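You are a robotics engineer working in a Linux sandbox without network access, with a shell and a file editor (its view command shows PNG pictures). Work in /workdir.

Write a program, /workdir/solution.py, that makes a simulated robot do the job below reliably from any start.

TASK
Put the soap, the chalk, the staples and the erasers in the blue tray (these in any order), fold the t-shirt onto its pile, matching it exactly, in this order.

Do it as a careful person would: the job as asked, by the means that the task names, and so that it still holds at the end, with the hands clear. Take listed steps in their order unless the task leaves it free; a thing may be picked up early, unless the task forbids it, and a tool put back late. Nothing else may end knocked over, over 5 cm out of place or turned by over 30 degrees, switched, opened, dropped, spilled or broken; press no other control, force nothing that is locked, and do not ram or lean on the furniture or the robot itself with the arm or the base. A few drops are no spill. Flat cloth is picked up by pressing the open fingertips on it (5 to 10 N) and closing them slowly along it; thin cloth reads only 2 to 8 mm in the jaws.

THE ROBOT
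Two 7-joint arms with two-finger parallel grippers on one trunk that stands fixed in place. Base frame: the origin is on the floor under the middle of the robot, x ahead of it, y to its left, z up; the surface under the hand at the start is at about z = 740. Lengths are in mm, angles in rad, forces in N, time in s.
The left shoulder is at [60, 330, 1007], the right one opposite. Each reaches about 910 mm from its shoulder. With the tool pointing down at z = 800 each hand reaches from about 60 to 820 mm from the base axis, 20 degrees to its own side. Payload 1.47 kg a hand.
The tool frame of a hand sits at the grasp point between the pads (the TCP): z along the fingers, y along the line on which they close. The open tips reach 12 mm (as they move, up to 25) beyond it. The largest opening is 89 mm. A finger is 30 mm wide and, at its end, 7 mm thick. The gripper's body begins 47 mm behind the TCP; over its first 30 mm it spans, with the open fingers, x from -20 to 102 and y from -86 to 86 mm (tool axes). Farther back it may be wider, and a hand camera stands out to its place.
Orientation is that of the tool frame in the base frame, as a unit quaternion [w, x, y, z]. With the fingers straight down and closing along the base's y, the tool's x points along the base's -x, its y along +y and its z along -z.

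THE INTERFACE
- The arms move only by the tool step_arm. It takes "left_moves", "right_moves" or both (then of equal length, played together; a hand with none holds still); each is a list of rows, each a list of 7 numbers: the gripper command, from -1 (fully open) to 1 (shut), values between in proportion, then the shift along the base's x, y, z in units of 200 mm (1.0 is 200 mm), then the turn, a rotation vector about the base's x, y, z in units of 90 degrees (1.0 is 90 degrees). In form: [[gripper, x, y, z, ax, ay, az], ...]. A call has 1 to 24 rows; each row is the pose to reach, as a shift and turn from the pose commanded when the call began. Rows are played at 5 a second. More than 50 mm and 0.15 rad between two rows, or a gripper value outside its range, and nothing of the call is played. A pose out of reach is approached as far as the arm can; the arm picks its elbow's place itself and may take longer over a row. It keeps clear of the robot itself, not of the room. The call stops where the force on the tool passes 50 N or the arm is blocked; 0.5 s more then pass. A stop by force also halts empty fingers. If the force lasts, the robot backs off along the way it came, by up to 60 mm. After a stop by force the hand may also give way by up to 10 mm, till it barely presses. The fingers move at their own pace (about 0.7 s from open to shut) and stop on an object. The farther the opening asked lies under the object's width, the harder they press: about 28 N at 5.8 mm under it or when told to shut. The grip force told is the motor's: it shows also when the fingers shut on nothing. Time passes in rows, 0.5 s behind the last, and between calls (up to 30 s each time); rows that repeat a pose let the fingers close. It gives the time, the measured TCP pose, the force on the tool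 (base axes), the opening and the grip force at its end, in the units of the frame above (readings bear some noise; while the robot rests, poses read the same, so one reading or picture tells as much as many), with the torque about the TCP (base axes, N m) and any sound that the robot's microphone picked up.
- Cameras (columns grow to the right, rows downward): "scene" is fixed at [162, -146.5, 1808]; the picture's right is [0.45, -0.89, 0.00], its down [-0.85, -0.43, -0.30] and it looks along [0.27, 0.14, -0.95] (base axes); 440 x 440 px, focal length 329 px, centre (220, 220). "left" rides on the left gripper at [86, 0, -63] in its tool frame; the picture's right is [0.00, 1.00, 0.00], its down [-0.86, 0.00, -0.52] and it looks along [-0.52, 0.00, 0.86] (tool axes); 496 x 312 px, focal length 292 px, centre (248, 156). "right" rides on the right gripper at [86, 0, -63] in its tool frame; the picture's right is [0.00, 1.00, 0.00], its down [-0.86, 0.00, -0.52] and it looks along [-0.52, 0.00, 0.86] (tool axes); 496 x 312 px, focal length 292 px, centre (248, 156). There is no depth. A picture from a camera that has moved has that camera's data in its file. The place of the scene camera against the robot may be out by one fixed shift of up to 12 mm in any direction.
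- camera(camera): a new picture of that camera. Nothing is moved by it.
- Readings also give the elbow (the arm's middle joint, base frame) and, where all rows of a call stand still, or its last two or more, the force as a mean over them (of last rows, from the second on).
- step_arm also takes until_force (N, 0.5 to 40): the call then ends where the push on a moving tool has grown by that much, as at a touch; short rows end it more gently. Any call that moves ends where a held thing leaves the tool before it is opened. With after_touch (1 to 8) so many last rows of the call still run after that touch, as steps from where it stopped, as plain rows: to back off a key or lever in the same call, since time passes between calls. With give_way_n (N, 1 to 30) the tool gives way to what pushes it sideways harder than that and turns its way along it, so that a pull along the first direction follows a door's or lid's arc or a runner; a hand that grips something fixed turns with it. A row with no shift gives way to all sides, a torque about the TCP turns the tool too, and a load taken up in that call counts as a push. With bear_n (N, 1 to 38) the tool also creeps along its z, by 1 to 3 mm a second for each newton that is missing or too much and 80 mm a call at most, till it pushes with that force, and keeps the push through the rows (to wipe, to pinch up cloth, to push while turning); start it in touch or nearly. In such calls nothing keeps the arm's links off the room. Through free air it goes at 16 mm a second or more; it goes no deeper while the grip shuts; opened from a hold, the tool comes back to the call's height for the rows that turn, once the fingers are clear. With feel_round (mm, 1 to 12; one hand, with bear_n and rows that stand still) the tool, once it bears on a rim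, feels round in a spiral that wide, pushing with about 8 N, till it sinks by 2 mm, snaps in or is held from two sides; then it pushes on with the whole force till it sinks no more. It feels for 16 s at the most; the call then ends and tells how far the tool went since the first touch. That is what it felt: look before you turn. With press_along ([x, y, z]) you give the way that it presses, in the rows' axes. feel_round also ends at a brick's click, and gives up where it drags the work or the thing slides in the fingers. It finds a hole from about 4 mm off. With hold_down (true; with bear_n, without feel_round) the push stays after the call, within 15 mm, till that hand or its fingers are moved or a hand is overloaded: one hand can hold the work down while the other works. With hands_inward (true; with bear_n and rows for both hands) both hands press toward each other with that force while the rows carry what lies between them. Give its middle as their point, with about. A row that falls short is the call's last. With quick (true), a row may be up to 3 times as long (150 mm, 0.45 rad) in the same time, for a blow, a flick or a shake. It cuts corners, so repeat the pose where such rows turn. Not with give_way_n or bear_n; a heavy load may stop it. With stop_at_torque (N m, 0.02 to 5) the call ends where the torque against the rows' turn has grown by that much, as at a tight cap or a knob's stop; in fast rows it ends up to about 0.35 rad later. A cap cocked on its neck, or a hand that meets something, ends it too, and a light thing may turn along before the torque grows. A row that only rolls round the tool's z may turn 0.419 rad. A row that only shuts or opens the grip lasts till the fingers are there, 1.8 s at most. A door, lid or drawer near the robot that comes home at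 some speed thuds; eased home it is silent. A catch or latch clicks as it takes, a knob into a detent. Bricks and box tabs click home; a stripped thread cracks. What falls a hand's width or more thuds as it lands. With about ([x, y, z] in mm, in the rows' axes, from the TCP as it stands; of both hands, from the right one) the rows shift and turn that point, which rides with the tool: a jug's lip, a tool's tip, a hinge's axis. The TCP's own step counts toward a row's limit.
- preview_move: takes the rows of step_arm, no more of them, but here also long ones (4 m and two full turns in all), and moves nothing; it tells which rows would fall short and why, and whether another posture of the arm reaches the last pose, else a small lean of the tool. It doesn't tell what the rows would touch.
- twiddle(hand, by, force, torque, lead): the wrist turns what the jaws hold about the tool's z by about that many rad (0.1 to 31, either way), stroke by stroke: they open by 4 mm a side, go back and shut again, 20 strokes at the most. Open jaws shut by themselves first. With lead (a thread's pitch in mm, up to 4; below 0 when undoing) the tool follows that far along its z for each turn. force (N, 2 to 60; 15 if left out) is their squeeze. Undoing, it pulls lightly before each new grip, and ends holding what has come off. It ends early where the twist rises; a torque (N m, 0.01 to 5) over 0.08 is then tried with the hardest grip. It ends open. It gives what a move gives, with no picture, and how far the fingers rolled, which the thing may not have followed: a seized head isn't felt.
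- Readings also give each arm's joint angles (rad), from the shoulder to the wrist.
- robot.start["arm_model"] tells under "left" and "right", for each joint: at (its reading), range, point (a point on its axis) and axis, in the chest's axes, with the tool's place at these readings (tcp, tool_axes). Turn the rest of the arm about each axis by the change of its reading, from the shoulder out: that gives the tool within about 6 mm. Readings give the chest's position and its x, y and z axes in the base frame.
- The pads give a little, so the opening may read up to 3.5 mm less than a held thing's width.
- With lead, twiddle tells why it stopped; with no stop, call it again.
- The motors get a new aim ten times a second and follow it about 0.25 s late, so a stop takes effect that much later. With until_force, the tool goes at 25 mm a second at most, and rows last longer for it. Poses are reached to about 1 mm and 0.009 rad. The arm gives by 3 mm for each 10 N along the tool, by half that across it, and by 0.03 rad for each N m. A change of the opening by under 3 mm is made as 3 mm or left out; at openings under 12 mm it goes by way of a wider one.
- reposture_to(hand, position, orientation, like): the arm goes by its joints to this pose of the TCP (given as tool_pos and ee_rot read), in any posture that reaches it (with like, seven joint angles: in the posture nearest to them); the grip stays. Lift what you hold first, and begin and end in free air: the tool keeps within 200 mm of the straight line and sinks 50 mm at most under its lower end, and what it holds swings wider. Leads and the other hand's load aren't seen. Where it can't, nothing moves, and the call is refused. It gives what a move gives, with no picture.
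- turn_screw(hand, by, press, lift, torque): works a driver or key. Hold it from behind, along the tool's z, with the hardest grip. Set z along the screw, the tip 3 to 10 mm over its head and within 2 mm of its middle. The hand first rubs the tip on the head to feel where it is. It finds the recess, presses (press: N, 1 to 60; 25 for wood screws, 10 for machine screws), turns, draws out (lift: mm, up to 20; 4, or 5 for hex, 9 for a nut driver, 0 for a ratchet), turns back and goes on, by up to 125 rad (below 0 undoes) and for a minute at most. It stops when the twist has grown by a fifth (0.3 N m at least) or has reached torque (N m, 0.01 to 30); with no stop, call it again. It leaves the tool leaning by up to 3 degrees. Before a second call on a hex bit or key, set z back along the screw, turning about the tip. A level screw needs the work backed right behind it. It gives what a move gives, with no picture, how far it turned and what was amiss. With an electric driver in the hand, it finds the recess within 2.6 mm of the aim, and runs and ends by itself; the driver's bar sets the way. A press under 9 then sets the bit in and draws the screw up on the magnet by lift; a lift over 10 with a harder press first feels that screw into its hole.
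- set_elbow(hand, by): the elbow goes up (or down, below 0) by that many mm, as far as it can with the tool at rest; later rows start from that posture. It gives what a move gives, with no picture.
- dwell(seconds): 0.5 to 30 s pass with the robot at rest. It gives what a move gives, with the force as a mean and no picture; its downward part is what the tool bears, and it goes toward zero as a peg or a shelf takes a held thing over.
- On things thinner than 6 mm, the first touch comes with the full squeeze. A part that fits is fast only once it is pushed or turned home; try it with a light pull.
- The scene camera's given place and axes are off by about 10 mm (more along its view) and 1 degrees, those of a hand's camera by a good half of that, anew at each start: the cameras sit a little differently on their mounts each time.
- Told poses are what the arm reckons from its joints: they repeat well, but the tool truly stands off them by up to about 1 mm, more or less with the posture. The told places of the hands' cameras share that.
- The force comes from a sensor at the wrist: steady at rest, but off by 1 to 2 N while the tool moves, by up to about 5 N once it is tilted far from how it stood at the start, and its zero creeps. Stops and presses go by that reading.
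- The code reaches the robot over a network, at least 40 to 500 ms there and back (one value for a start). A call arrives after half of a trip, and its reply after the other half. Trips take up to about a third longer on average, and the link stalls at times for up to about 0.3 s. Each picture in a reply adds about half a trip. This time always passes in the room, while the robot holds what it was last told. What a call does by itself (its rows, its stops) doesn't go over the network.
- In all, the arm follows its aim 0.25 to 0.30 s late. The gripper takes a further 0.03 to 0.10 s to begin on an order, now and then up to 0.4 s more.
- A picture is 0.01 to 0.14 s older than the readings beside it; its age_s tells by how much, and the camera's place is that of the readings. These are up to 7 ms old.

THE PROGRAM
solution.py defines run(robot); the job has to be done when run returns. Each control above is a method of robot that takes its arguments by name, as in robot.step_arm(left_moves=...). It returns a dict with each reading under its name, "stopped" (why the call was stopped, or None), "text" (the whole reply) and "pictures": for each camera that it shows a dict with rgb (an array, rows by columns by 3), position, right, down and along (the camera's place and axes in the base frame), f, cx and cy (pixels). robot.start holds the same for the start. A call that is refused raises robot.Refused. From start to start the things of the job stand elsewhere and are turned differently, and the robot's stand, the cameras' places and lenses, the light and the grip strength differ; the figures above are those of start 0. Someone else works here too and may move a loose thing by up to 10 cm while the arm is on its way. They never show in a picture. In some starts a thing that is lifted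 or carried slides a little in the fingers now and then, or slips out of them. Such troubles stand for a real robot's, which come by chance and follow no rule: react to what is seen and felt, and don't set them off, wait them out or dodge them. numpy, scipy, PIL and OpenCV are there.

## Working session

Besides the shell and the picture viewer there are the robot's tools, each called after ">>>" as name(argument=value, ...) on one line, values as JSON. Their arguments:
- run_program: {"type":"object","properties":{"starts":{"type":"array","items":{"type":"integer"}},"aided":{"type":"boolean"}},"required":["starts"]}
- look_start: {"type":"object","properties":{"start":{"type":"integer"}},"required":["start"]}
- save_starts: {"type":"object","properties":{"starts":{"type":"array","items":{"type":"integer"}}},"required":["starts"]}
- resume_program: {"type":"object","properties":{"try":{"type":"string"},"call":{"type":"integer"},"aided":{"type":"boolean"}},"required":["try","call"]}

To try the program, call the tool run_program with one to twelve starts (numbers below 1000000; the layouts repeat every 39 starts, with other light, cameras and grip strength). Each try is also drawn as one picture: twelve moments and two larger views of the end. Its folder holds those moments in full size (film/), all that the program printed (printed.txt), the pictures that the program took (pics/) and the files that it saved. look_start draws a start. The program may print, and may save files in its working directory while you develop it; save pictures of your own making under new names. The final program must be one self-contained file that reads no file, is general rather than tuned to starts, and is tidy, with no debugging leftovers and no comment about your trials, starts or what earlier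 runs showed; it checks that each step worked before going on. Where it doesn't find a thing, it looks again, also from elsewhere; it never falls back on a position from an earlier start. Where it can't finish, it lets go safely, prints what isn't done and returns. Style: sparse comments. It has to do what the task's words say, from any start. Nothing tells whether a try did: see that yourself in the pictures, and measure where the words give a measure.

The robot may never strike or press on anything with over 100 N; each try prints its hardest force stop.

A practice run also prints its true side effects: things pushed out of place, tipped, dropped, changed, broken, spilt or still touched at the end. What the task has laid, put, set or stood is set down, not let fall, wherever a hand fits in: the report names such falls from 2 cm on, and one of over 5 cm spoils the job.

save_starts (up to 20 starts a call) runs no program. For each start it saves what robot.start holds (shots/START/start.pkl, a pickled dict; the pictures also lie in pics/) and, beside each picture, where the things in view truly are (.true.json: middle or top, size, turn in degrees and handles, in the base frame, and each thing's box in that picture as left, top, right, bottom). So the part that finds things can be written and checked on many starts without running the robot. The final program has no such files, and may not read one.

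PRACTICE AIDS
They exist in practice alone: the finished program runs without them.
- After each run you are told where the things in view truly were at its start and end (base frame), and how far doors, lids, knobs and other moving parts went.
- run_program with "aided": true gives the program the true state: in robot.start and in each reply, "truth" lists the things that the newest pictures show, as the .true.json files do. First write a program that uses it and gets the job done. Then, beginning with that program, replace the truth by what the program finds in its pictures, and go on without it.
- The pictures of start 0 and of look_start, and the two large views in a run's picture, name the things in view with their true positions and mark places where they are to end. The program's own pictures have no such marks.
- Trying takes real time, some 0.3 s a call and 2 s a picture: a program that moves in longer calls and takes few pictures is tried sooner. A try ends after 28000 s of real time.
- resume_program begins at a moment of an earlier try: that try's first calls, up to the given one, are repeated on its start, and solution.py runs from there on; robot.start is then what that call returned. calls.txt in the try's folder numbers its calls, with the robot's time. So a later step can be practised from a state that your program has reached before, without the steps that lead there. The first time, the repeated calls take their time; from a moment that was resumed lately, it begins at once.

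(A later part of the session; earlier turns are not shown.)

View /workdir/v/scene0.png

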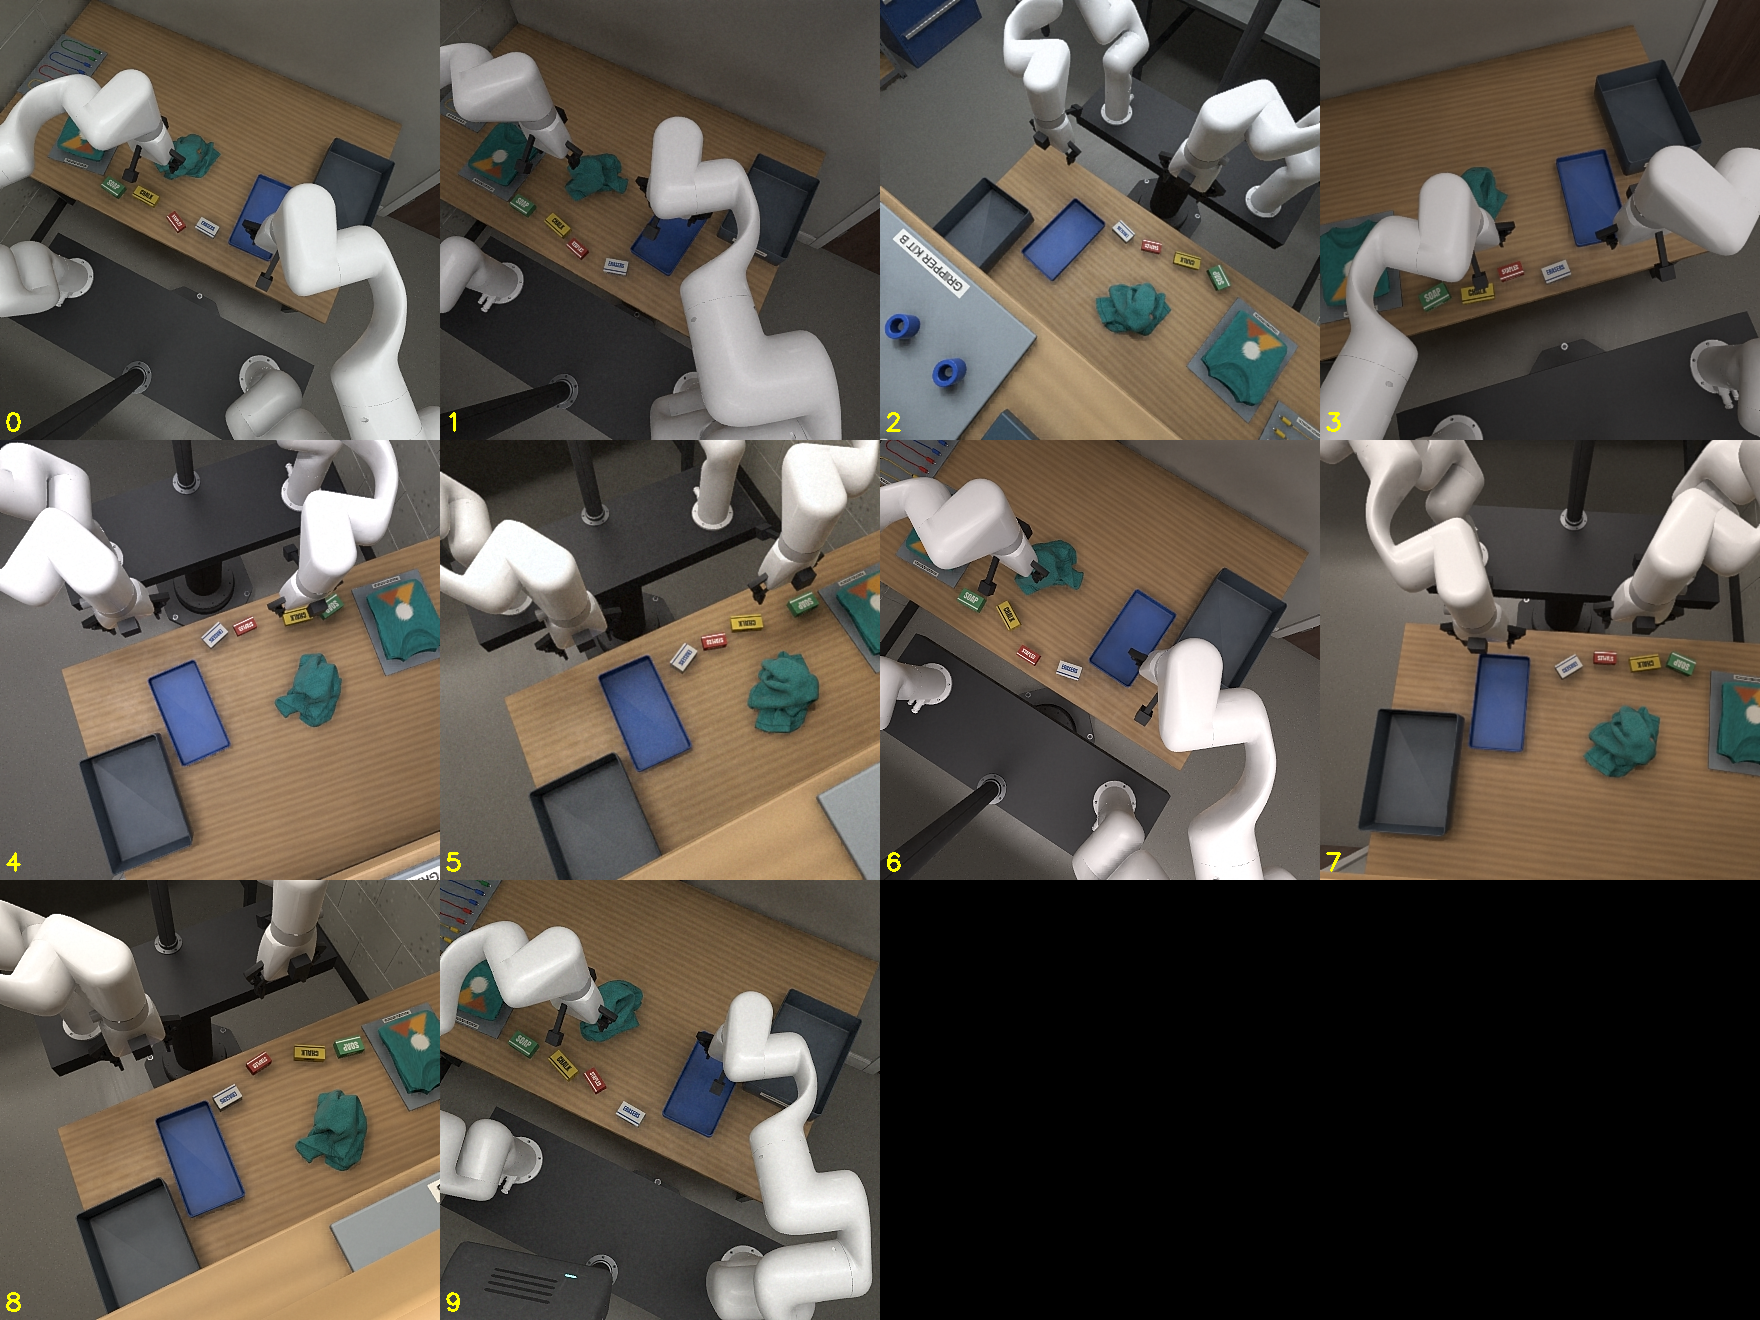

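View /workdir/v/scene10.png

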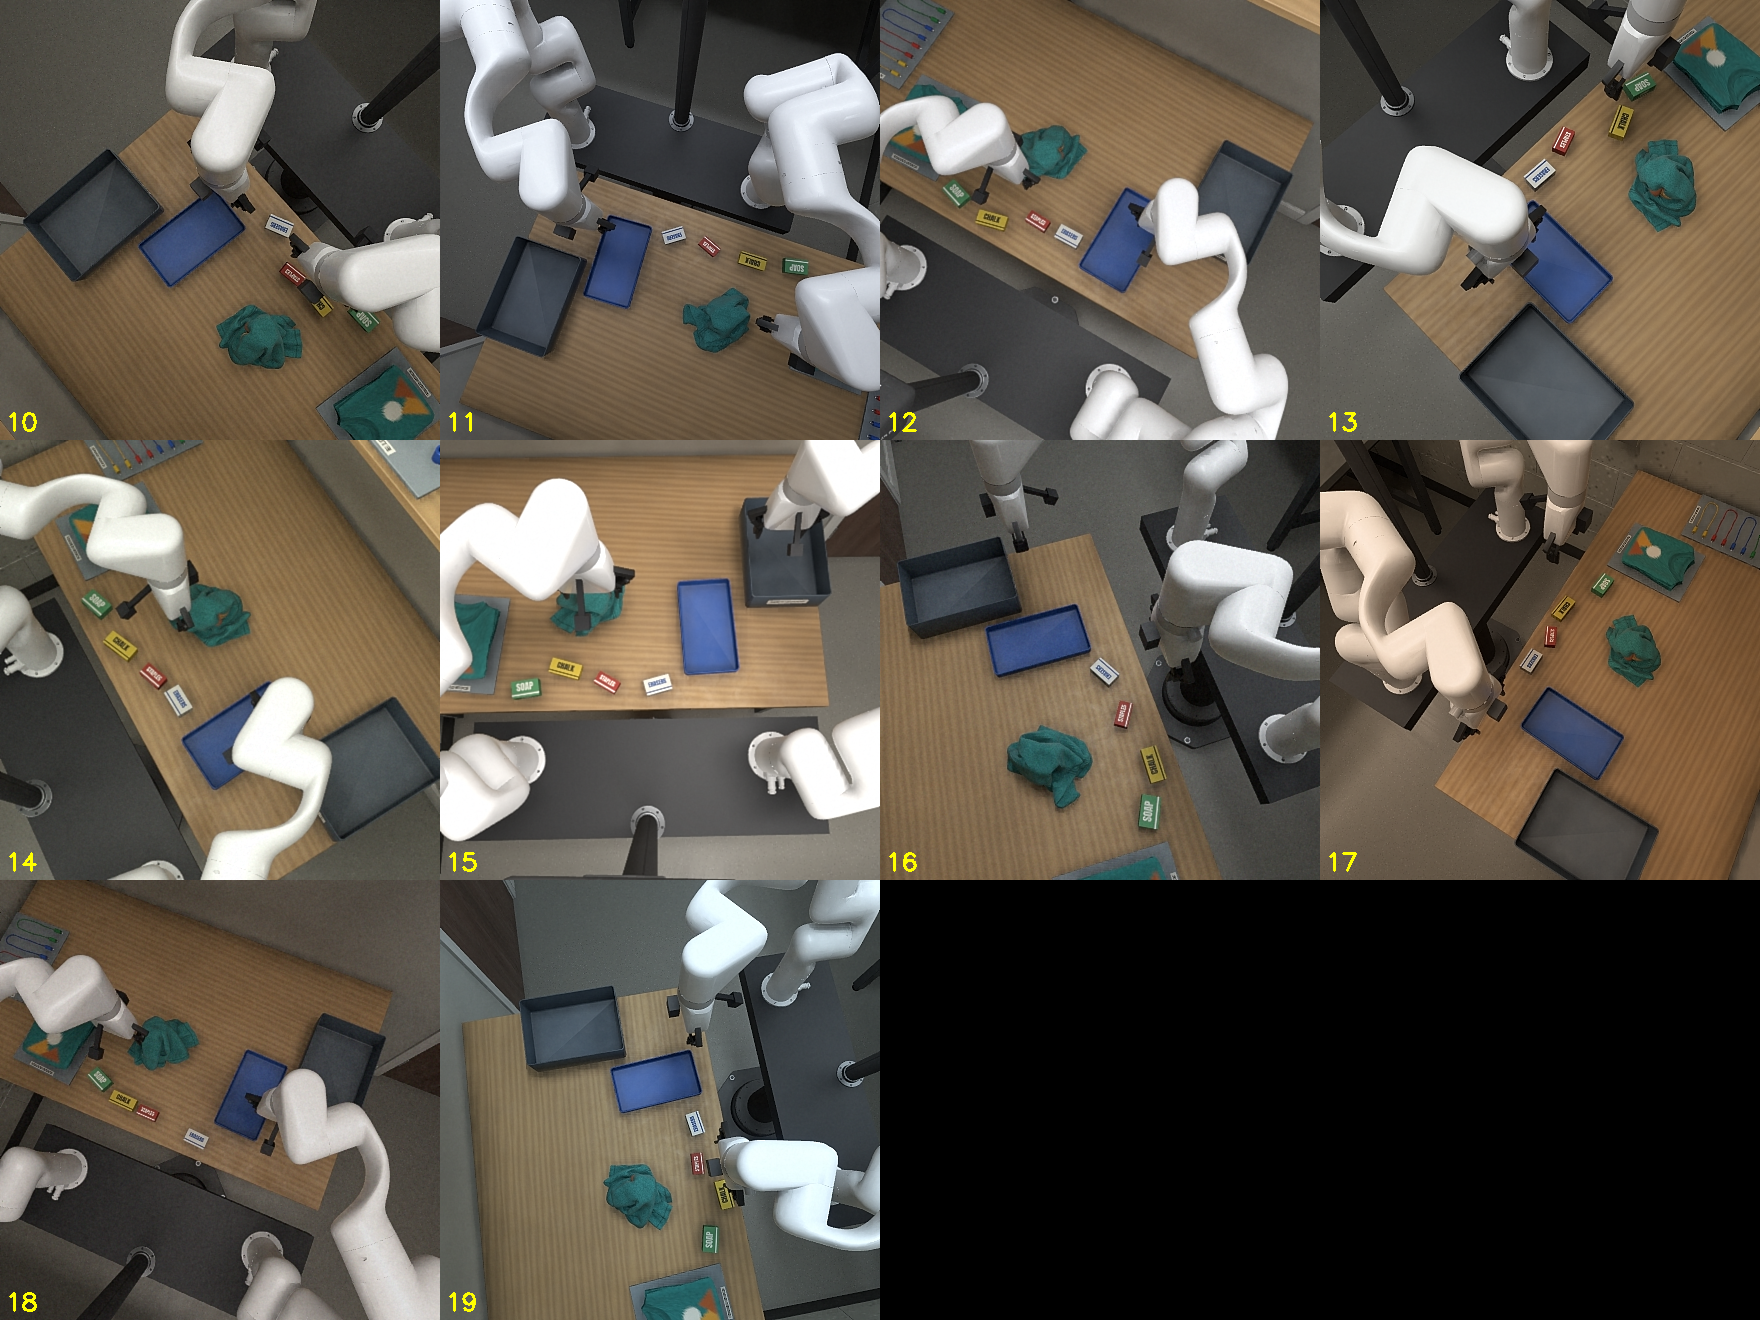

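```bash
cd /workdir; python3 - <<'E'
import json,pickle
seen=set()
for s in range(40):
    t={}
    for c in ('scene','left','right'):
        for x in json.load(open(f'shots/{s}/pics/000_{c}.true.json'))['things']: t[x['name']]=x
    x=t['teal t-shirt']; c=x['centre']
    d=pickle.load(open(f'shots/{s}/start.pkl','rb'))
    p=d['pictures']['scene']
    print(s,c,[[round(a-b) for a,b in zip(q[:2],c)] for q in x['own_corners']],[round(a-b) for a,b in zip(x['neck'],c)],x['top_z'],p['position'],round(p['f']),round(d['pictures']['left']['f']),round(d['pictures']['right']['f']))
    for n in t:
        if n not in seen:
            seen.add(n); print('    ',t[n])
for s in (3,4,5,11,18):
    for x in json.load(open(f'shots/{s}/pics/000_scene.true.json'))['things']:
        if 'fold' in x['name'] or 'pile' in x['name']: print(s,x)
E
```

```text
0 [597.0, 204.0, 772.0] [[79, 5], [7, -4], [-50, 98], [55, -77]] [-84, 22, -27] 851.0 [ 162.  -146.5 1808. ] 329 292 292
     {'name': 'soap', 'centre': [382.0, 377.0, 754.0], 'size': [72.0, 46.0, 28.0], 'yaw': -98.0, 'tilt': 0, 'foot_top_z': [740.0, 768.0]}
     {'name': 'soft tray', 'top': [518.0, -132.0, 744.0], 'size': [144.0, 264.0], 'yaw': -88.0}
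     {'name': 'chalk', 'centre': [403.0, 259.0, 752.0], 'size': [84.0, 40.0, 24.0], 'yaw': -92.0, 'tilt': 0, 'foot_top_z': [740.0, 764.0]}
     {'name': 'staples', 'centre': [369.0, 123.0, 753.0], 'size': [64.0, 36.0, 26.0], 'yaw': -116.0, 'tilt': 0, 'foot_top_z': [740.0, 766.0], 'box': [437, 47, 496, 93]}
     {'name': 'erasers', 'centre': [397.0, 20.0, 755.0], 'size': [70.0, 42.0, 30.0], 'yaw': -94.0, 'tilt': 0, 'foot_top_z': [740.0, 770.0], 'box': [360, 71, 424, 108]}
     {'name': 'teal t-shirt', 'centre': [597.0, 204.0, 772.0], 'corners': [[498.0, 248.0, 742.0], [668.0, 105.0, 744.0], [698.0, 153.0, 744.0], [549.0, 321.0, 748.0]], 'top_z': 851.0, 'own_corners': [[676.0, 209.0, 741.0], [604.0, 200.0, 741.0], [547.0, 302.0, 741.0], [652.0, 127.0, 741.0]], 'lies_open': 0.2, 'neck': [513.0, 226.0, 745.0], 'box': [397, 146, 496, 248]}
     {'name': 'blue tray', 'centre': [518.0, -132.0, 755.0], 'size': [150.0, 270.0, 30.0], 'yaw': -88.0, 'tilt': 0, 'foot_top_z': [740.0, 770.0], 'box': [232, 77, 337, 226]}
1 [500.0, 276.0, 775.0] [[7, 44], [27, -6], [9, -115], [-58, 40]] [-1, -29, 21] 857.0 [ 101.  -182.1 1789.2] 340 292 292
2 [653.0, 172.0, 772.0] [[-79, -4], [-7, 5], [49, -98], [-55, 77]] [84, -22, -27] 851.0 [ 770.7  154.2 1805.6] 313 292 292
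     {'name': 'soft goods tote', 'centre': [762.0, -390.0, 785.0], 'size': [215.0, 300.0, 90.0], 'yaw': -90.0, 'tilt': 0, 'foot_top_z': [740.0, 830.0], 'box': [48, 182, 238, 312]}
3 [650.0, 150.0, 775.0] [[-7, -44], [-27, 6], [-10, 116], [58, -40]] [1, 30, 21] 857.0 [ 181.6   41.6 1831.2] 403 292 292
     {'name': 'folded teal t-shirt', 'centre': [565.0, 502.0, 779.0], 'size': [189.0, 229.0, 21.0], 'yaw': -92.0, 'tilt': 0, 'foot_top_z': [769.0, 790.0]}
4 [650.0, 126.0, 775.0] [[7, 44], [27, -6], [9, -115], [-58, 40]] [-1, -29, 21] 857.0 [ 627.9 -150.6 1852.5] 381 292 292
5 [653.0, 222.0, 772.0] [[-79, -4], [-7, 5], [49, -98], [-55, 77]] [84, -22, -27] 851.0 [ 790.2 -168.9 1781.1] 405 292 292
     {'name': 'pile board', 'centre': [577.0, 579.0, 744.0], 'size': [220.0, 280.0, 8.0], 'yaw': -90.0, 'tilt': 0, 'foot_top_z': [740.0, 748.0]}
6 [550.0, 226.0, 775.0] [[7, 44], [27, -6], [9, -115], [-58, 40]] [-1, -29, 21] 857.0 [ 311.5 -135.8 1849.6] 355 292 292
7 [603.0, 172.0, 772.0] [[-79, -4], [-7, 5], [49, -98], [-55, 77]] [84, -22, -27] 851.0 [ 655.4  -53.6 1835.7] 369 292 292
8 [650.0, 176.0, 775.0] [[7, 44], [27, -6], [9, -115], [-58, 40]] [-1, -29, 21] 857.0 [ 786.7 -197.5 1794.7] 412 292 292
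9 [550.0, 300.0, 775.0] [[-7, -44], [-27, 6], [-10, 116], [58, -39]] [0, 30, 21] 857.0 [  79.4  -94.3 2143.8] 504 292 292
10 [547.0, 254.0, 772.0] [[79, 5], [7, -4], [-50, 98], [55, -77]] [-84, 22, -27] 851.0 [ 466.1   19.3 1837.5] 380 292 292
11 [500.0, 326.0, 775.0] [[7, 44], [27, -6], [9, -115], [-58, 40]] [-1, -29, 21] 857.0 [ 460.7  120.9 1827.9] 326 292 292
12 [547.0, 154.0, 772.0] [[79, 5], [7, -4], [-49, 98], [55, -77]] [-84, 22, -27] 851.0 [ 133.4 -264.6 2174.6] 505 292 292
13 [547.0, 304.0, 772.0] [[79, 4], [7, -5], [-49, 98], [55, -77]] [-84, 22, -27] 851.0 [ 575.6 -190.  1768.9] 433 292 292
14 [497.0, 204.0, 772.0] [[79, 5], [7, -4], [-50, 98], [55, -77]] [-84, 22, -27] 851.0 [ 218.6 -349.8 2153.7] 572 292 292
15 [497.0, 154.0, 772.0] [[79, 5], [7, -4], [-49, 98], [55, -77]] [-84, 22, -27] 851.0 [  78.7  -31.  1844.3] 403 292 292
16 [650.0, 200.0, 775.0] [[-7, -44], [-27, 6], [-10, 116], [58, -40]] [1, 30, 21] 857.0 [ 573.8  369.3 1789.7] 399 292 292
17 [647.0, 104.0, 772.0] [[79, 5], [7, -4], [-49, 98], [55, -77]] [-84, 22, -27] 851.0 [ 605.8 -399.  1801.2] 352 292 292
18 [553.0, 222.0, 772.0] [[-79, -4], [-7, 5], [49, -98], [-55, 77]] [84, -22, -27] 851.0 [ 255.3 -101.9 1844.5] 337 292 292
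19 [647.0, 254.0, 772.0] [[79, 5], [7, -4], [-50, 98], [55, -77]] [-84, 22, -27] 851.0 [ 573.7  145.8 1834.6] 344 292 292
20 [597.0, 204.0, 772.0] [[79, 5], [7, -4], [-50, 98], [55, -77]] [-84, 22, -27] 851.0 [ 426.3 -241.5 1830.2] 432 292 292
21 [600.0, 250.0, 775.0] [[-7, -44], [-27, 6], [-10, 116], [58, -40]] [1, 30, 21] 857.0 [ 624.7  184.1 1811.4] 328 292 292
22 [647.0, 154.0, 772.0] [[79, 4], [7, -5], [-49, 98], [55, -77]] [-84, 22, -27] 851.0 [ 621.4  -88.1 1856.7] 408 292 292
23 [600.0, 200.0, 775.0] [[-7, -44], [-27, 6], [-10, 116], [58, -39]] [1, 30, 21] 857.0 [ 617.9  176.8 1820.3] 402 292 292
24 [653.0, 222.0, 772.0] [[-79, -4], [-7, 5], [49, -98], [-55, 77]] [84, -22, -27] 851.0 [ 593.4   98.9 1851.3] 379 292 292
25 [547.0, 154.0, 772.0] [[79, 5], [7, -4], [-49, 98], [55, -77]] [-84, 22, -27] 851.0 [ 662.2 -181.3 1812.2] 405 292 292
26 [550.0, 276.0, 775.0] [[7, 44], [27, -6], [9, -115], [-58, 40]] [-1, -29, 21] 857.0 [ 266.1  215.1 2186.3] 514 292 292
27 [647.0, 154.0, 772.0] [[79, 5], [7, -4], [-49, 98], [55, -77]] [-84, 22, -27] 851.0 [ 456.8  103.8 1856.7] 385 292 292
28 [600.0, 276.0, 775.0] [[7, 44], [27, -6], [9, -116], [-58, 40]] [-1, -29, 21] 857.0 [ 718.3  120.2 1795.5] 337 292 292
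29 [553.0, 272.0, 772.0] [[-79, -4], [-7, 5], [49, -98], [-55, 77]] [84, -22, -27] 851.0 [ 490.9   66.9 1839.5] 335 292 292
30 [600.0, 176.0, 775.0] [[7, 44], [27, -6], [9, -115], [-58, 40]] [-1, -29, 21] 857.0 [ 239.7 -172.3 1845.6] 315 292 292
31 [597.0, 204.0, 772.0] [[79, 5], [7, -4], [-50, 98], [55, -77]] [-84, 22, -27] 851.0 [ 262.7  202.5 2201.7] 513 292 292
32 [650.0, 150.0, 775.0] [[-7, -43], [-27, 6], [-10, 116], [58, -39]] [1, 30, 21] 857.0 [ 664.6 -236.5 1822.4] 395 292 292
33 [597.0, 204.0, 772.0] [[79, 5], [7, -4], [-50, 98], [55, -77]] [-84, 22, -27] 851.0 [ 590.8  -24.6 1838.6] 389 292 292
34 [600.0, 226.0, 775.0] [[7, 44], [27, -6], [9, -115], [-58, 40]] [-1, -29, 21] 857.0 [ 218.4  -62.2 1825. ] 364 292 292
35 [653.0, 122.0, 772.0] [[-79, -4], [-7, 5], [49, -98], [-55, 77]] [84, -22, -27] 851.0 [ 448.3 -309.9 1841.4] 379 292 292
36 [550.0, 126.0, 775.0] [[7, 44], [27, -6], [9, -115], [-58, 40]] [-1, -29, 21] 857.0 [ 256.2 -359.8 1823.8] 333 292 292
37 [500.0, 126.0, 775.0] [[7, 44], [27, -6], [9, -115], [-58, 40]] [-1, -29, 21] 857.0 [ 266.2 -298.5 1848.8] 370 292 292
38 [600.0, 250.0, 775.0] [[-7, -44], [-27, 6], [-10, 116], [58, -40]] [1, 30, 21] 857.0 [ 732.9  245.4 2146.9] 483 292 292
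39 [597.0, 204.0, 772.0] [[79, 5], [7, -4], [-50, 98], [55, -77]] [-84, 22, -27] 851.0 [ 650.5   71.  1826.6] 345 292 292
3 {'name': 'folded teal t-shirt', 'centre': [565.0, 502.0, 779.0], 'size': [189.0, 229.0, 21.0], 'yaw': -92.0, 'tilt': 0, 'foot_top_z': [769.0, 790.0], 'box': [0, 219, 70, 306]}
4 {'name': 'folded teal t-shirt', 'centre': [556.0, 455.0, 779.0], 'size': [189.0, 229.0, 21.0], 'yaw': -90.0, 'tilt': 0, 'foot_top_z': [769.0, 790.0], 'box': [366, 139, 440, 220]}
5 {'name': 'folded teal t-shirt', 'centre': [580.0, 574.0, 779.0], 'size': [189.0, 229.0, 21.0], 'yaw': -89.0, 'tilt': 0, 'foot_top_z': [769.0, 790.0], 'box': [396, 130, 440, 213]}
5 {'name': 'folded teal t-shirt', 'centre': [590.0, 578.0, 758.0], 'size': [189.0, 229.0, 21.0], 'yaw': -91.0, 'tilt': 0, 'foot_top_z': [746.0, 770.0], 'box': [396, 157, 440, 216]}
5 {'name': 'pile board', 'centre': [577.0, 579.0, 744.0], 'size': [220.0, 280.0, 8.0], 'yaw': -90.0, 'tilt': 0, 'foot_top_z': [740.0, 748.0], 'box': [377, 122, 440, 234]}
11 {'name': 'folded teal t-shirt', 'centre': [437.0, 674.0, 779.0], 'size': [189.0, 229.0, 21.0], 'yaw': -90.0, 'tilt': 0, 'foot_top_z': [769.0, 790.0]}
11 {'name': 'folded teal t-shirt', 'centre': [447.0, 678.0, 758.0], 'size': [189.0, 229.0, 21.0], 'yaw': -92.0, 'tilt': 0, 'foot_top_z': [746.0, 770.0]}
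11 {'name': 'pile board', 'centre': [435.0, 679.0, 744.0], 'size': [220.0, 280.0, 8.0], 'yaw': -91.0, 'tilt': 0, 'foot_top_z': [740.0, 748.0], 'box': [349, 323, 437, 395]}
18 {'name': 'folded teal t-shirt', 'centre': [453.0, 547.0, 779.0], 'size': [189.0, 229.0, 21.0], 'yaw': -92.0, 'tilt': 0, 'foot_top_z': [769.0, 790.0], 'box': [22, 140, 94, 190]}
18 {'name': 'folded teal t-shirt', 'centre': [463.0, 547.0, 758.0], 'size': [189.0, 229.0, 21.0], 'yaw': -95.0, 'tilt': 0, 'foot_top_z': [746.0, 770.0], 'box': [67, 145, 96, 189]}
18 {'name': 'pile board', 'centre': [451.0, 551.0, 744.0], 'size': [220.0, 280.0, 8.0], 'yaw': -94.0, 'tilt': 0, 'foot_top_z': [740.0, 748.0], 'box': [13, 147, 97, 205]}
```

```bash
cd /workdir; cat > dev/base.py <<'E'
import numpy as np, cv2, pickle, time
from scipy.spatial.transform import Rotation as Rot

HANDS = ("left", "right")
def down(yaw=0.0, pitch=0.0, roll=0.0):
    """yaw about z; pitch>0 tips the fingers toward the hand's forward; roll about forward"""
    return Rot.from_euler("z", yaw) * Rot.from_euler("x", roll) * Rot.from_euler("y", -pitch) * Rot.from_quat([0, 1, 0, 0])
def grip_for(mm):
    return float(np.clip(1 - 2 * mm / 89.0, -1, 1))

class Arms:
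    def __init__(s, robot):
        s.r = robot
        s.last = robot.start
        s.grip = {h: grip_for(robot.start[h + "_opening"]) if robot.start[h+"_finger_force"]<5 else 1.0 for h in HANDS}
        s.n = 0
        s.sync()
    def sync(s):
        s.p = {h: np.array(s.last[h + "_tool_pos"], float) for h in HANDS}
        s.R = {h: Rot.from_quat(np.roll(s.last[h + "_ee_rot"], -1)) for h in HANDS}
    def pos(s, h): return np.array(s.last[h + "_tool_pos"], float)
    def play(s, tracks, **kw):
        n = max(len(t) for t in tracks.values())
        for i in range(0, n, 24):
            args = {}
            for h, t in tracks.items():
                t = t + [t[-1]] * (n - len(t))
                args[h + "_moves"] = [[g, *map(float, (p - s.p[h]) / 200), *map(float, (R * s.R[h].inv()).as_rotvec() / (np.pi / 2))] for p, R, g in t[i:i + 24]]
                end = t[min(i + 23, n - 1)]
                s.p[h], s.R[h], s.grip[h] = np.array(end[0], float), end[1], end[2]
            s.last = s.r.step_arm(**args, **kw)
            if s.last["stopped"] or 'bear_n' in kw:
                if s.last["stopped"]: print("stopped:", s.last["stopped"])
                s.sync()
                if s.last["stopped"]: break
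        return s.last
    def go(s, step=45.0, turn=0.14, rows=1, hold=0, kw={}, **goals):
        """goals: hand=(p,R,g) or a list of them"""
        goals = {h: (g if isinstance(g, list) else [g]) for h, g in goals.items()}
        cur = {h: (s.p[h], s.R[h], s.grip[h]) for h in goals}
        tr = {h: [] for h in goals}
        for k in range(max(len(g) for g in goals.values())):
            nxt = {}
            for h, g in goals.items():
                w = tuple(g[min(k, len(g) - 1)]) + (None,) * 3
                nxt[h] = tuple(c if v is None else v for c, v in zip(cur[h], w))
            n = rows
            for h in goals:
                n = max(n, int(np.ceil(np.linalg.norm(np.array(nxt[h][0]) - cur[h][0]) / step)), int(np.ceil((nxt[h][1] * cur[h][1].inv()).magnitude() / turn)))
            for h in goals:
                rv = (nxt[h][1] * cur[h][1].inv()).as_rotvec()
                for i in range(1, n + 1):
                    f = i / n
                    tr[h].append((cur[h][0] + f * (np.array(nxt[h][0], float) - cur[h][0]), Rot.from_rotvec(rv * f) * cur[h][1], cur[h][2] + f * (nxt[h][2] - cur[h][2])))
                cur[h] = (np.array(nxt[h][0], float), nxt[h][1], nxt[h][2])
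        for h in goals: tr[h] += [tr[h][-1]] * hold
        return s.play(tr, **kw)
    def shot(s, cam, tag=""):
        r = s.r.camera(camera=cam)
        p = r["pictures"][cam]
        s.n += 1
        pickle.dump({"pic": p, "truth": r.get("truth"), "last": {k: v for k, v in s.last.items() if k not in ("pictures", "arm_model")}}, open(f"s{s.n:03d}_{cam}_{tag}.pkl", "wb"))
        return p
    def show(s, tag=""):
        L = s.last
        print(tag, "t=%.1f" % L["time"], *[f"{h}: {L[h+'_tool_pos']} F{L[h+'_contact_force']} o{L[h+'_opening']} g{L[h+'_finger_force']}" for h in HANDS])
E
cat > dev/e1.py <<'E'
def run(robot):
    A = Arms(robot)
    t0=time.time()
    r=A.go(left=([470,540,1100],down(0,-0.45),-1), right=([300,-300,1100],down(),-1))
    print(r["text"]); print(r.keys(), time.time()-t0)
    A.shot("left","pile"); A.shot("scene")
    A.go(left=([560,540,950],down(0,-0.45),-1))
    A.shot("left","pile")
    A.go(left=([600,200,950],down(0,-0.45),-1))
    A.shot("left","shirt")
    A.go(left=([597,204,900],down(0),-1))
    A.go(left=([597,204,790],down(0),-1),step=20)
    A.show(); A.shot("left")
    A.go(left=(None,None,1),rows=5,hold=2); A.show()
    A.shot("left")
    print(time.time()-t0)
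    A.go(left=([560,204,1350],down(0),1),right=([350,-150,1050],down(0.9,0.9),-1),step=30)
    A.show()
    print(time.time()-t0)
    A.shot("right"); A.shot("scene"); A.shot("left")
    print(time.time()-t0)
E
cat dev/base.py dev/e1.py > solution.py
```

```text
(no output)
```

>>> run_program(starts=[0], aided=true)

```text
start 0: the program ran to its end; ended at 19 s after 16 calls; force stops 0; side effects: soft tee is still touched; picture: runs/004_start0/film.png
truly, at the start (base frame, mm): soap middle [382.0, 377.0, 754.0], turned -98.0 degrees; soft tray top [518.0, -132.0, 744.0], turned -88.0 degrees; chalk middle [403.0, 259.0, 752.0], turned -92.0 degrees; staples middle [369.0, 123.0, 753.0], turned -116.0 degrees; erasers middle [397.0, 20.0, 755.0], turned -94.0 degrees; teal t-shirt middle [597.0, 204.0, 772.0], its own corners (two of the hem, then the upper outer ends) [[676.0, 209.0, 741.0], [604.0, 200.0, 741.0], [547.0, 302.0, 741.0], [652.0, 127.0, 741.0]], the middle of its top edge [513.0, 226.0, 745.0], 20% lying open; blue tray middle [518.0, -132.0, 755.0], turned -88.0 degrees
truly, at the end (base frame, mm): soap middle [382.0, 377.0, 754.0], turned -98.0 degrees; soft tray top [518.0, -132.0, 744.0], turned -88.0 degrees; chalk middle [403.0, 259.0, 752.0], turned -92.0 degrees; staples middle [369.0, 123.0, 753.0], turned -116.0 degrees; erasers middle [397.0, 20.0, 755.0], turned -94.0 degrees; teal t-shirt middle [569.0, 204.0, 1174.0], its own corners (two of the hem, then the upper outer ends) [[649.0, 231.0, 1117.0], [590.0, 219.0, 1161.0], [497.0, 255.0, 1116.0], [613.0, 174.0, 1016.0]], the middle of its top edge [473.0, 207.0, 1149.0], 13% lying open; blue tray middle [518.0, -132.0, 755.0], turned -88.0 degrees
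time: 2.5
left_tool_pos: [470.3, 539.1, 1099.7]
left_ee_rot: [-0.222, -0.002, 0.975, 0.0]
left_contact_force: [0.6, -1.0, 0.0]
left_moment: [0.14, 0.09, -0.04]
left_opening: 88.9
left_finger_force: 0.1
left_joint angles: [1.977, -0.822, -1.574, 1.121, -0.834, 2.314, -3.054]
left_elbow: [192.9, 506.1, 1205.9]
right_tool_pos: [299.4, -300.1, 1099.4]
right_ee_rot: [0.001, -0.001, 1.0, 0.001]
right_contact_force: [0.0, -0.1, 0.5]
right_moment: [0.02, 0.03, 0.01]
right_opening: 88.9
right_finger_force: 0.0
right_joint angles: [0.97, -0.949, -0.445, 2.288, -0.363, 1.738, -2.508]
right_elbow: [-40.0, -516.0, 1215.9]
left joints allow a turn about the tool's z of: [0.0, -6.283]
right joints allow a turn about the tool's z of: [6.283, -1.92]
chest position: [0.0, 0.0, 1007.0]
chest axes: [[1.0, -0.0001, 0.0001], [0.0001, 1.0, 0.0001], [-0.0001, -0.0001, 1.0]]
dict_keys(['stopped', 'text', 'time', 'left_tool_pos', 'left_ee_rot', 'left_contact_force', 'left_moment', 'left_opening', 'left_finger_force', 'left_joint angles', 'left_elbow', 'right_tool_pos', 'right_ee_rot', 'right_contact_force', 'right_moment', 'right_opening', 'right_finger_force', 'right_joint angles', 'right_elbow', "left joints allow a turn about the tool's z of", "right joints allow a turn about the tool's z of", 'chest position', 'chest axes', 'truth', 'pictures']) 2.295870542526245
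 t=10.3 left: [597.1, 202.9, 790.0] F[0.1, 0.4, 0.8] o88.9 g0.0 right: [299.7, -300.0, 1099.7] F[0.1, 0.1, 0.3] o88.9 g0.2
 t=14.5 left: [597.3, 203.3, 790.4] F[0.0, -0.3, 1.4] o13.5 g26.4 right: [299.7, -300.0, 1099.7] F[0.3, 0.3, 0.2] o88.9 g0.1
56.002559185028076
 t=18.6 left: [566.3, 204.0, 1231.2] F[0.1, 0.5, -0.4] o13.3 g26.7 right: [341.7, -173.4, 1057.7] F[-1.0, 0.4, 0.4] o88.9 g0.1
95.0617196559906
101.3094322681427
```

```bash
cd /workdir; ls runs/004_start0 runs/004_start0/*/; cat runs/004_start0/calls.txt; cat > dev/m.py <<'E'
import sys,glob,pickle,numpy as np,cv2
# m.py out scale cols files...
out,sc,cols=sys.argv[1],float(sys.argv[2]),int(sys.argv[3])
ims=[]
for f in sys.argv[4:]:
    im=pickle.load(open(f,'rb'))['pic']['rgb'][:,:,::-1].copy() if f.endswith('pkl') else cv2.imread(f)
    im=cv2.resize(im,None,fx=sc,fy=sc,interpolation=cv2.INTER_CUBIC if sc>1 else cv2.INTER_AREA)
    cv2.putText(im,f.split('/')[-1][:-4],(3,14),0,0.45,(0,255,255),1)
    ims.append(im)
w=max(i.shape[1] for i in ims)
rows=[]
for k in range(0,len(ims),cols):
    r=ims[k:k+cols]; h=max(i.shape[0] for i in r)
    R=np.zeros((h,w*cols,3),np.uint8)
    for j,i in enumerate(r): R[:i.shape[0],j*w:j*w+i.shape[1]]=i
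    rows.append(R)
cv2.imwrite(out,np.vstack(rows))
E
python3 dev/m.py v/a.png 1.3 3 runs/004_start0/s0*.pkl
```

```text
runs/004_start0:
calls.txt
film
film.png
pics
printed.txt
s001_left_pile.pkl
s002_scene_.pkl
s003_left_pile.pkl
s004_left_shirt.pkl
s005_left_.pkl
s006_left_.pkl
s007_right_.pkl
s008_scene_.pkl
s009_left_.pkl
solution.py

runs/004_start0/film/:
00_0s.png
01_0s.png
02_3s.png
03_3s.png
04_9s.png
05_9s.png
06_14s.png
07_14s.png
08_19s.png
09_19s.png
10_19s.png
11_19s.png

runs/004_start0/pics/:
000_left.json
000_left.png
000_right.json
000_right.png
000_scene.json
000_scene.png
002_left.json
002_left.png
003_scene.json
003_scene.png
005_left.json
005_left.png
007_left.json
007_left.png
011_left.json
011_left.png
014_left.json
014_left.png
016_right.json
016_right.png
017_scene.json
017_scene.png
018_left.json
018_left.png
1 2.5 s step_arm
2 2.6 s camera
3 2.8 s camera
4 4.3 s step_arm
5 4.3 s camera
6 6.9 s step_arm
7 7.0 s camera
8 8.5 s step_arm
9 10.3 s step_arm
10 10.4 s camera
11 14.5 s step_arm
12 14.6 s camera
13 18.6 s step_arm
14 18.7 s camera
15 18.8 s camera
16 19.0 s camera
```

View /workdir/v/a.png

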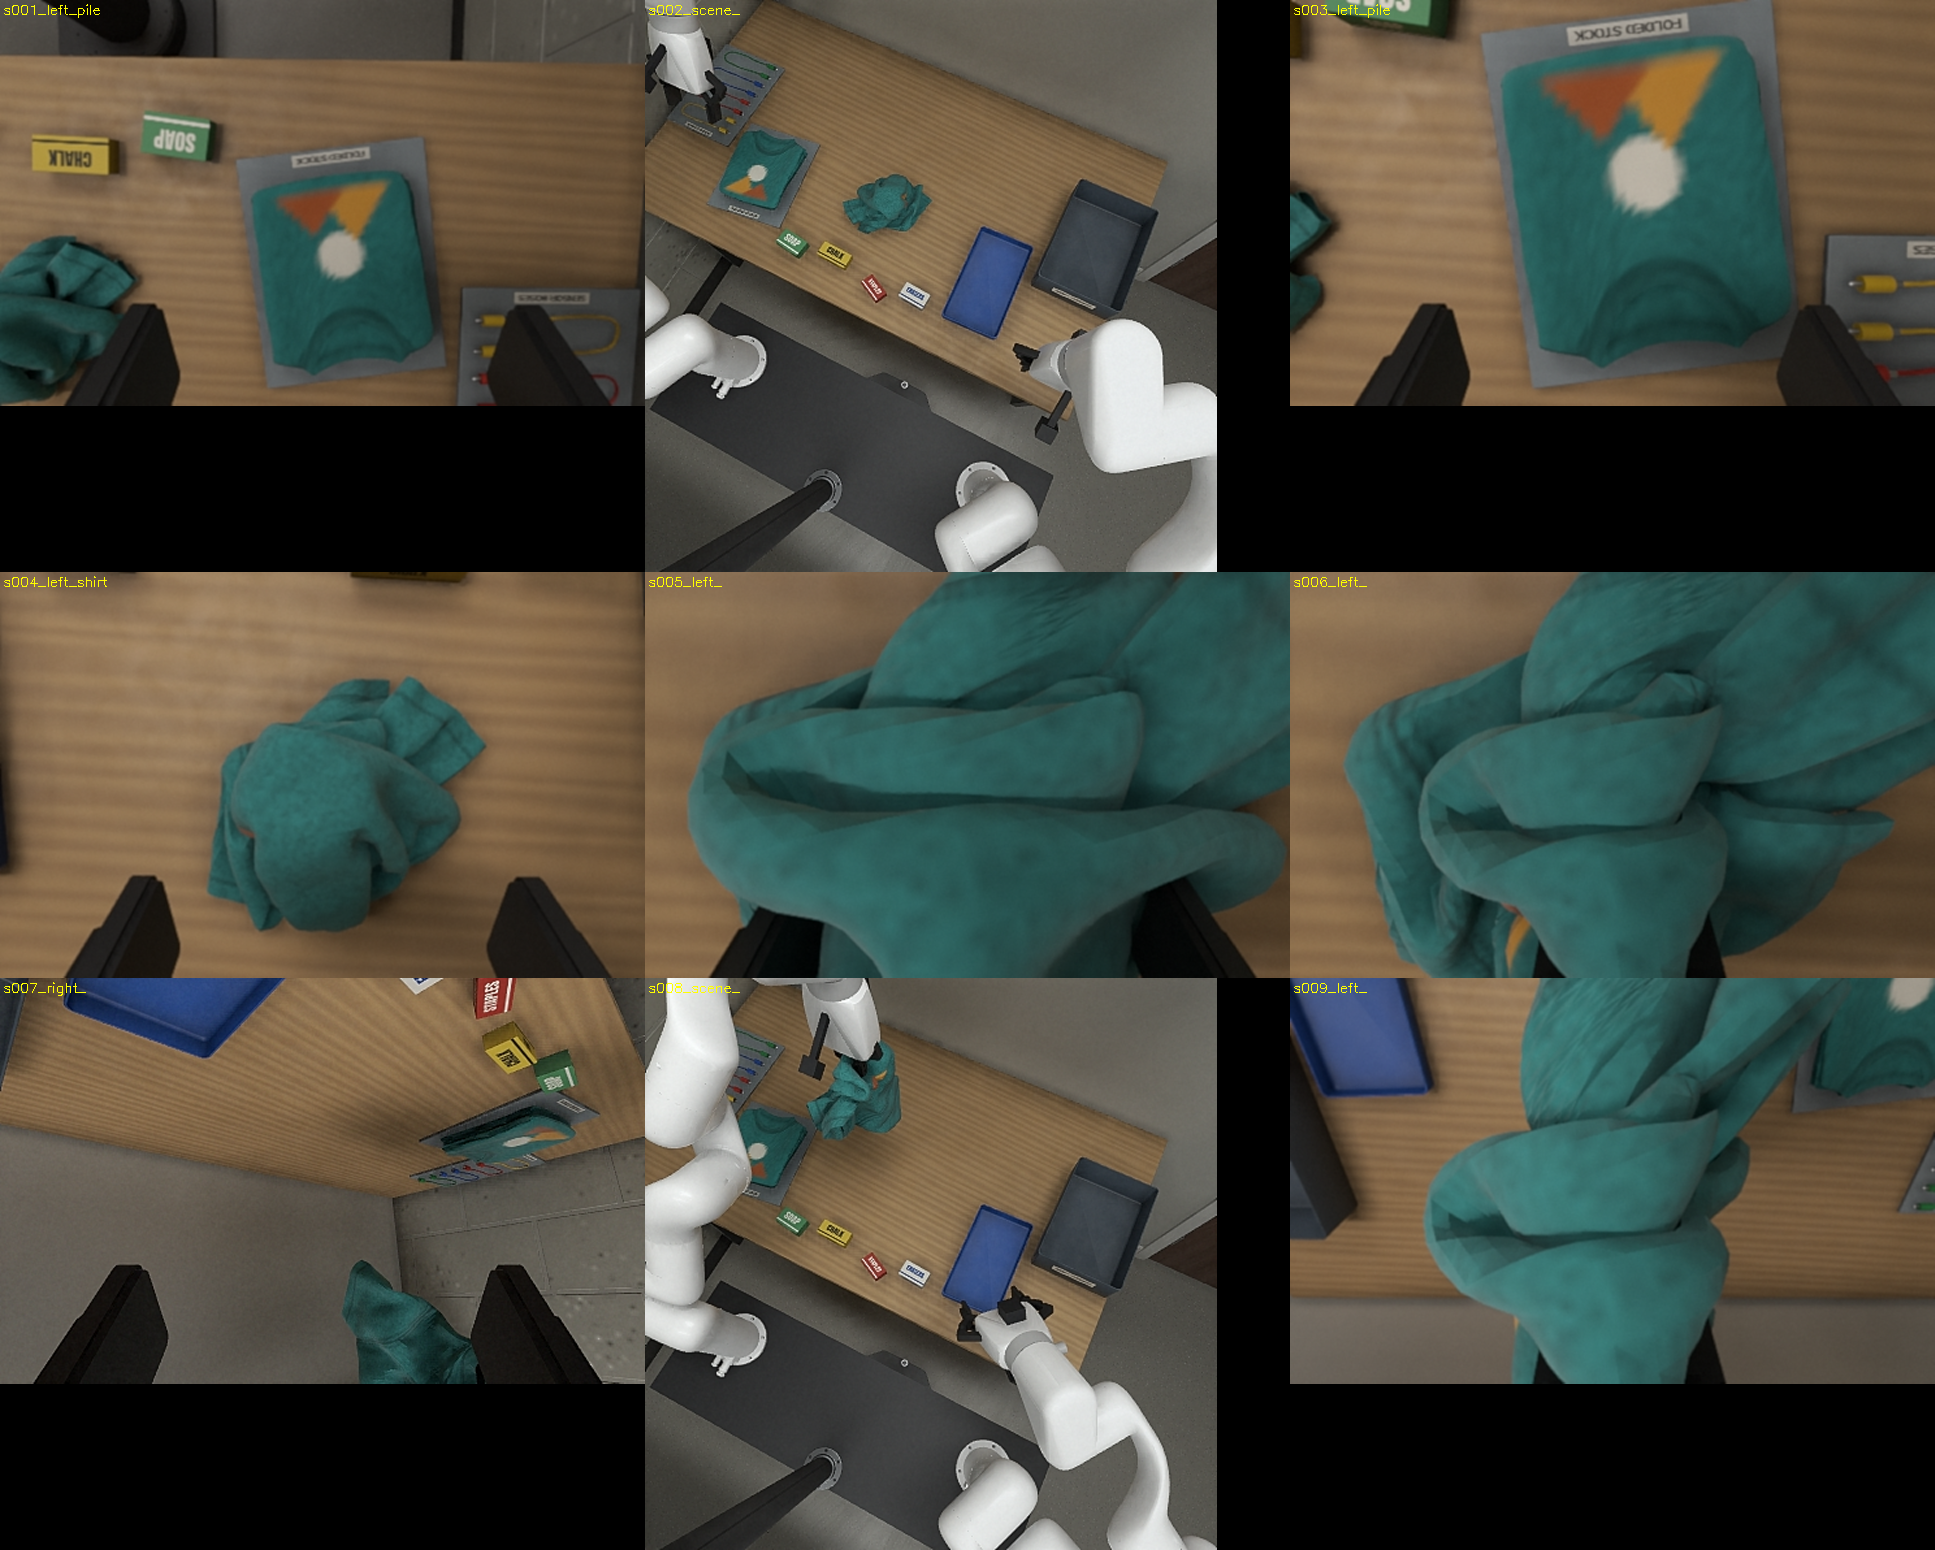

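View /workdir/runs/004_start0/film.png

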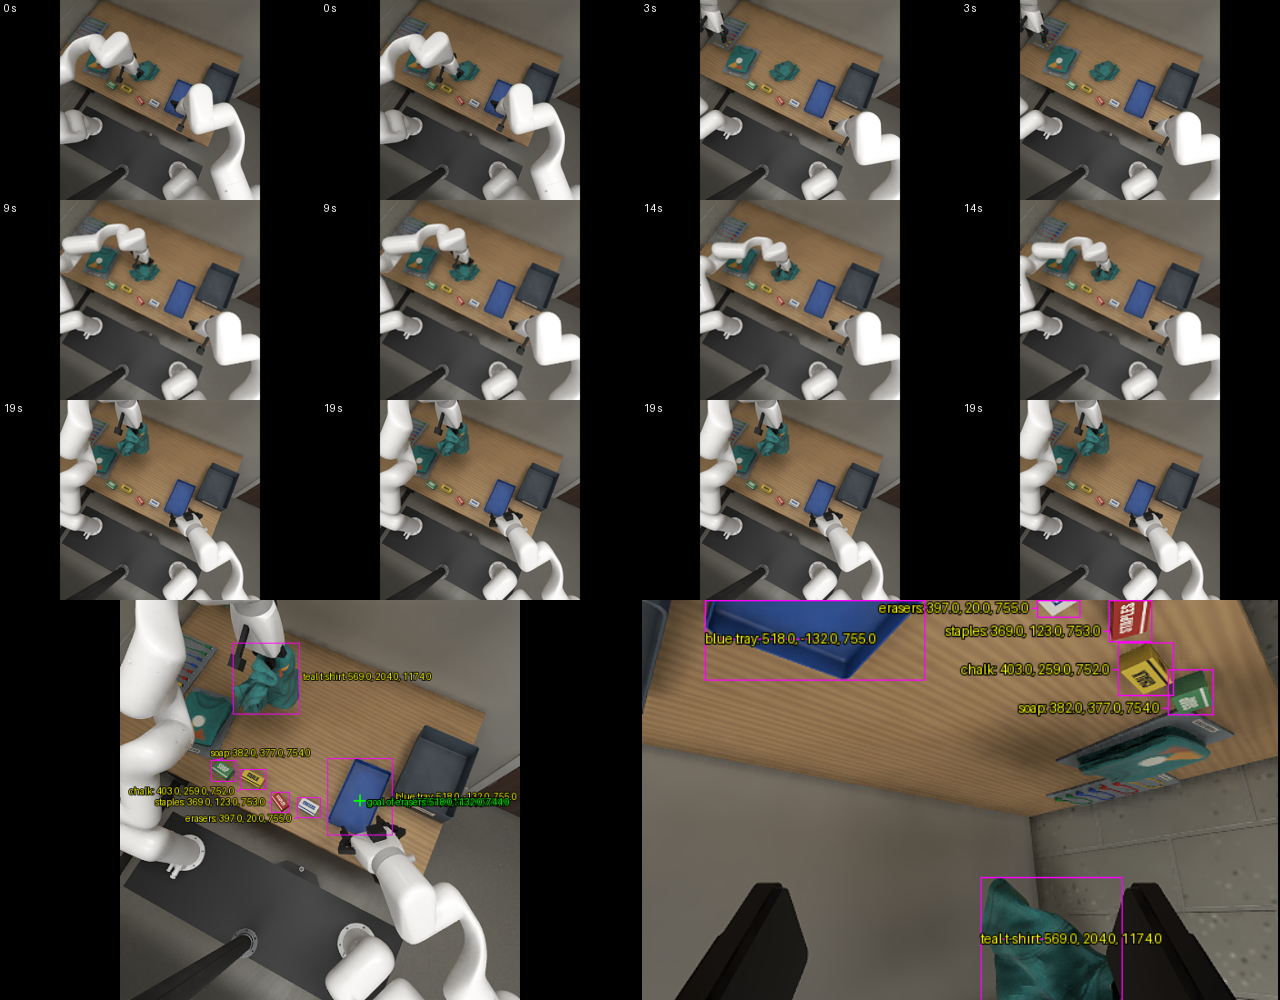

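```bash
cd /workdir; cat >> dev/base.py <<'E'

SH = {"left": np.array([60, 330, 1007.]), "right": np.array([60, -330, 1007.])}
def lean(az, tilt=0.0, roll=0.0):
    """fingers lean by tilt toward azimuth az; the camera rides on that (upper) side"""
    return Rot.from_euler("z", az) * Rot.from_euler("y", -tilt) * Rot.from_quat([1, 0, 0, 0]) * Rot.from_euler("z", roll)
def azim(h, p): return float(np.arctan2(p[1] - SH[h][1], p[0] - SH[h][0]))
def repost(A, h, p, R, like=None):
    kw = {} if like is None else {"like": like}
    A.last = A.r.reposture_to(hand=h, position=[float(v) for v in p], orientation=[float(v) for v in np.roll(R.as_quat(), 1)], **kw)
    A.sync()
def shirt(A, cam="scene", tag=""):
    r = A.r.camera(camera=cam); A.n += 1
    pickle.dump({"pic": r["pictures"][cam], "truth": r.get("truth"), "last": {k: v for k, v in A.last.items() if k not in ("pictures", "arm_model")}}, open(f"s{A.n:03d}_{cam}_{tag}.pkl", "wb"))
    return tshirt(r)
def tshirt(r):
    t = r.get("truth")
    if isinstance(t, dict): t = t.get("things", t)
    for x in t or []:
        if x["name"] == "teal t-shirt": return x
E
cat > dev/e2.py <<'E'
def run(robot):
    A = Arms(robot)
    t0=time.time()
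    def T(tag): print(tag, "real %.0f sim %.1f"%(time.time()-t0, A.last["time"]))
    print("wall", time.time()%10000, type(robot.start["truth"]))
    S=tshirt(robot.start)
    c=np.array(S["centre"])
    repost(A,"left",[450,250,1050],lean(0,0.3),like=[0.2,-0.3,0,1.3,0,1.3,0])
    repost(A,"right",[400,-250,1050],lean(0,0.3),like=[0.2,-0.3,0,1.3,0,1.3,0])
    print(A.last["left_joint angles"],A.last["right_joint angles"]); T("repost")
    g=np.array(S["own_corners"][2]); d=(g-c)[:2]; d/=np.linalg.norm(d)
    g[:2]-=d*18
    az=np.arctan2(d[1],d[0])+np.pi/2
    az=(az+np.pi/2)%np.pi-np.pi/2
    A.go(left=[([g[0],g[1],900],lean(az),grip_for(50)),([g[0],g[1],775],)])
    A.shot("left"); T("above")
    A.go(left=(None,None,None),rows=2,kw=dict(bear_n=7)); A.show("touch"); T("touch")
    A.grip["left"]=grip_for(50)
    A.go(left=(None,None,1),rows=4,kw=dict(bear_n=7)); A.show("pinch"); T("pinch")
    A.shot("left")
    H=np.array([480,120,1400.])
    A.go(left=[([g[0],g[1],1000],None,1),(H,lean(azim("left",H),1.2),1)], right=([250,-200,1150],lean(0.95,1.57+0.3),-1))
    A.show("lifted"); T("lift")
    for i in range(3):
        S=shirt(A,"right"); print(S)
        A.last=robot.dwell(seconds=0.5)
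    S=shirt(A,"scene"); print(S)
    T("end")
E
cat dev/base.py dev/e2.py > solution.py
```

```text
(no output)
```

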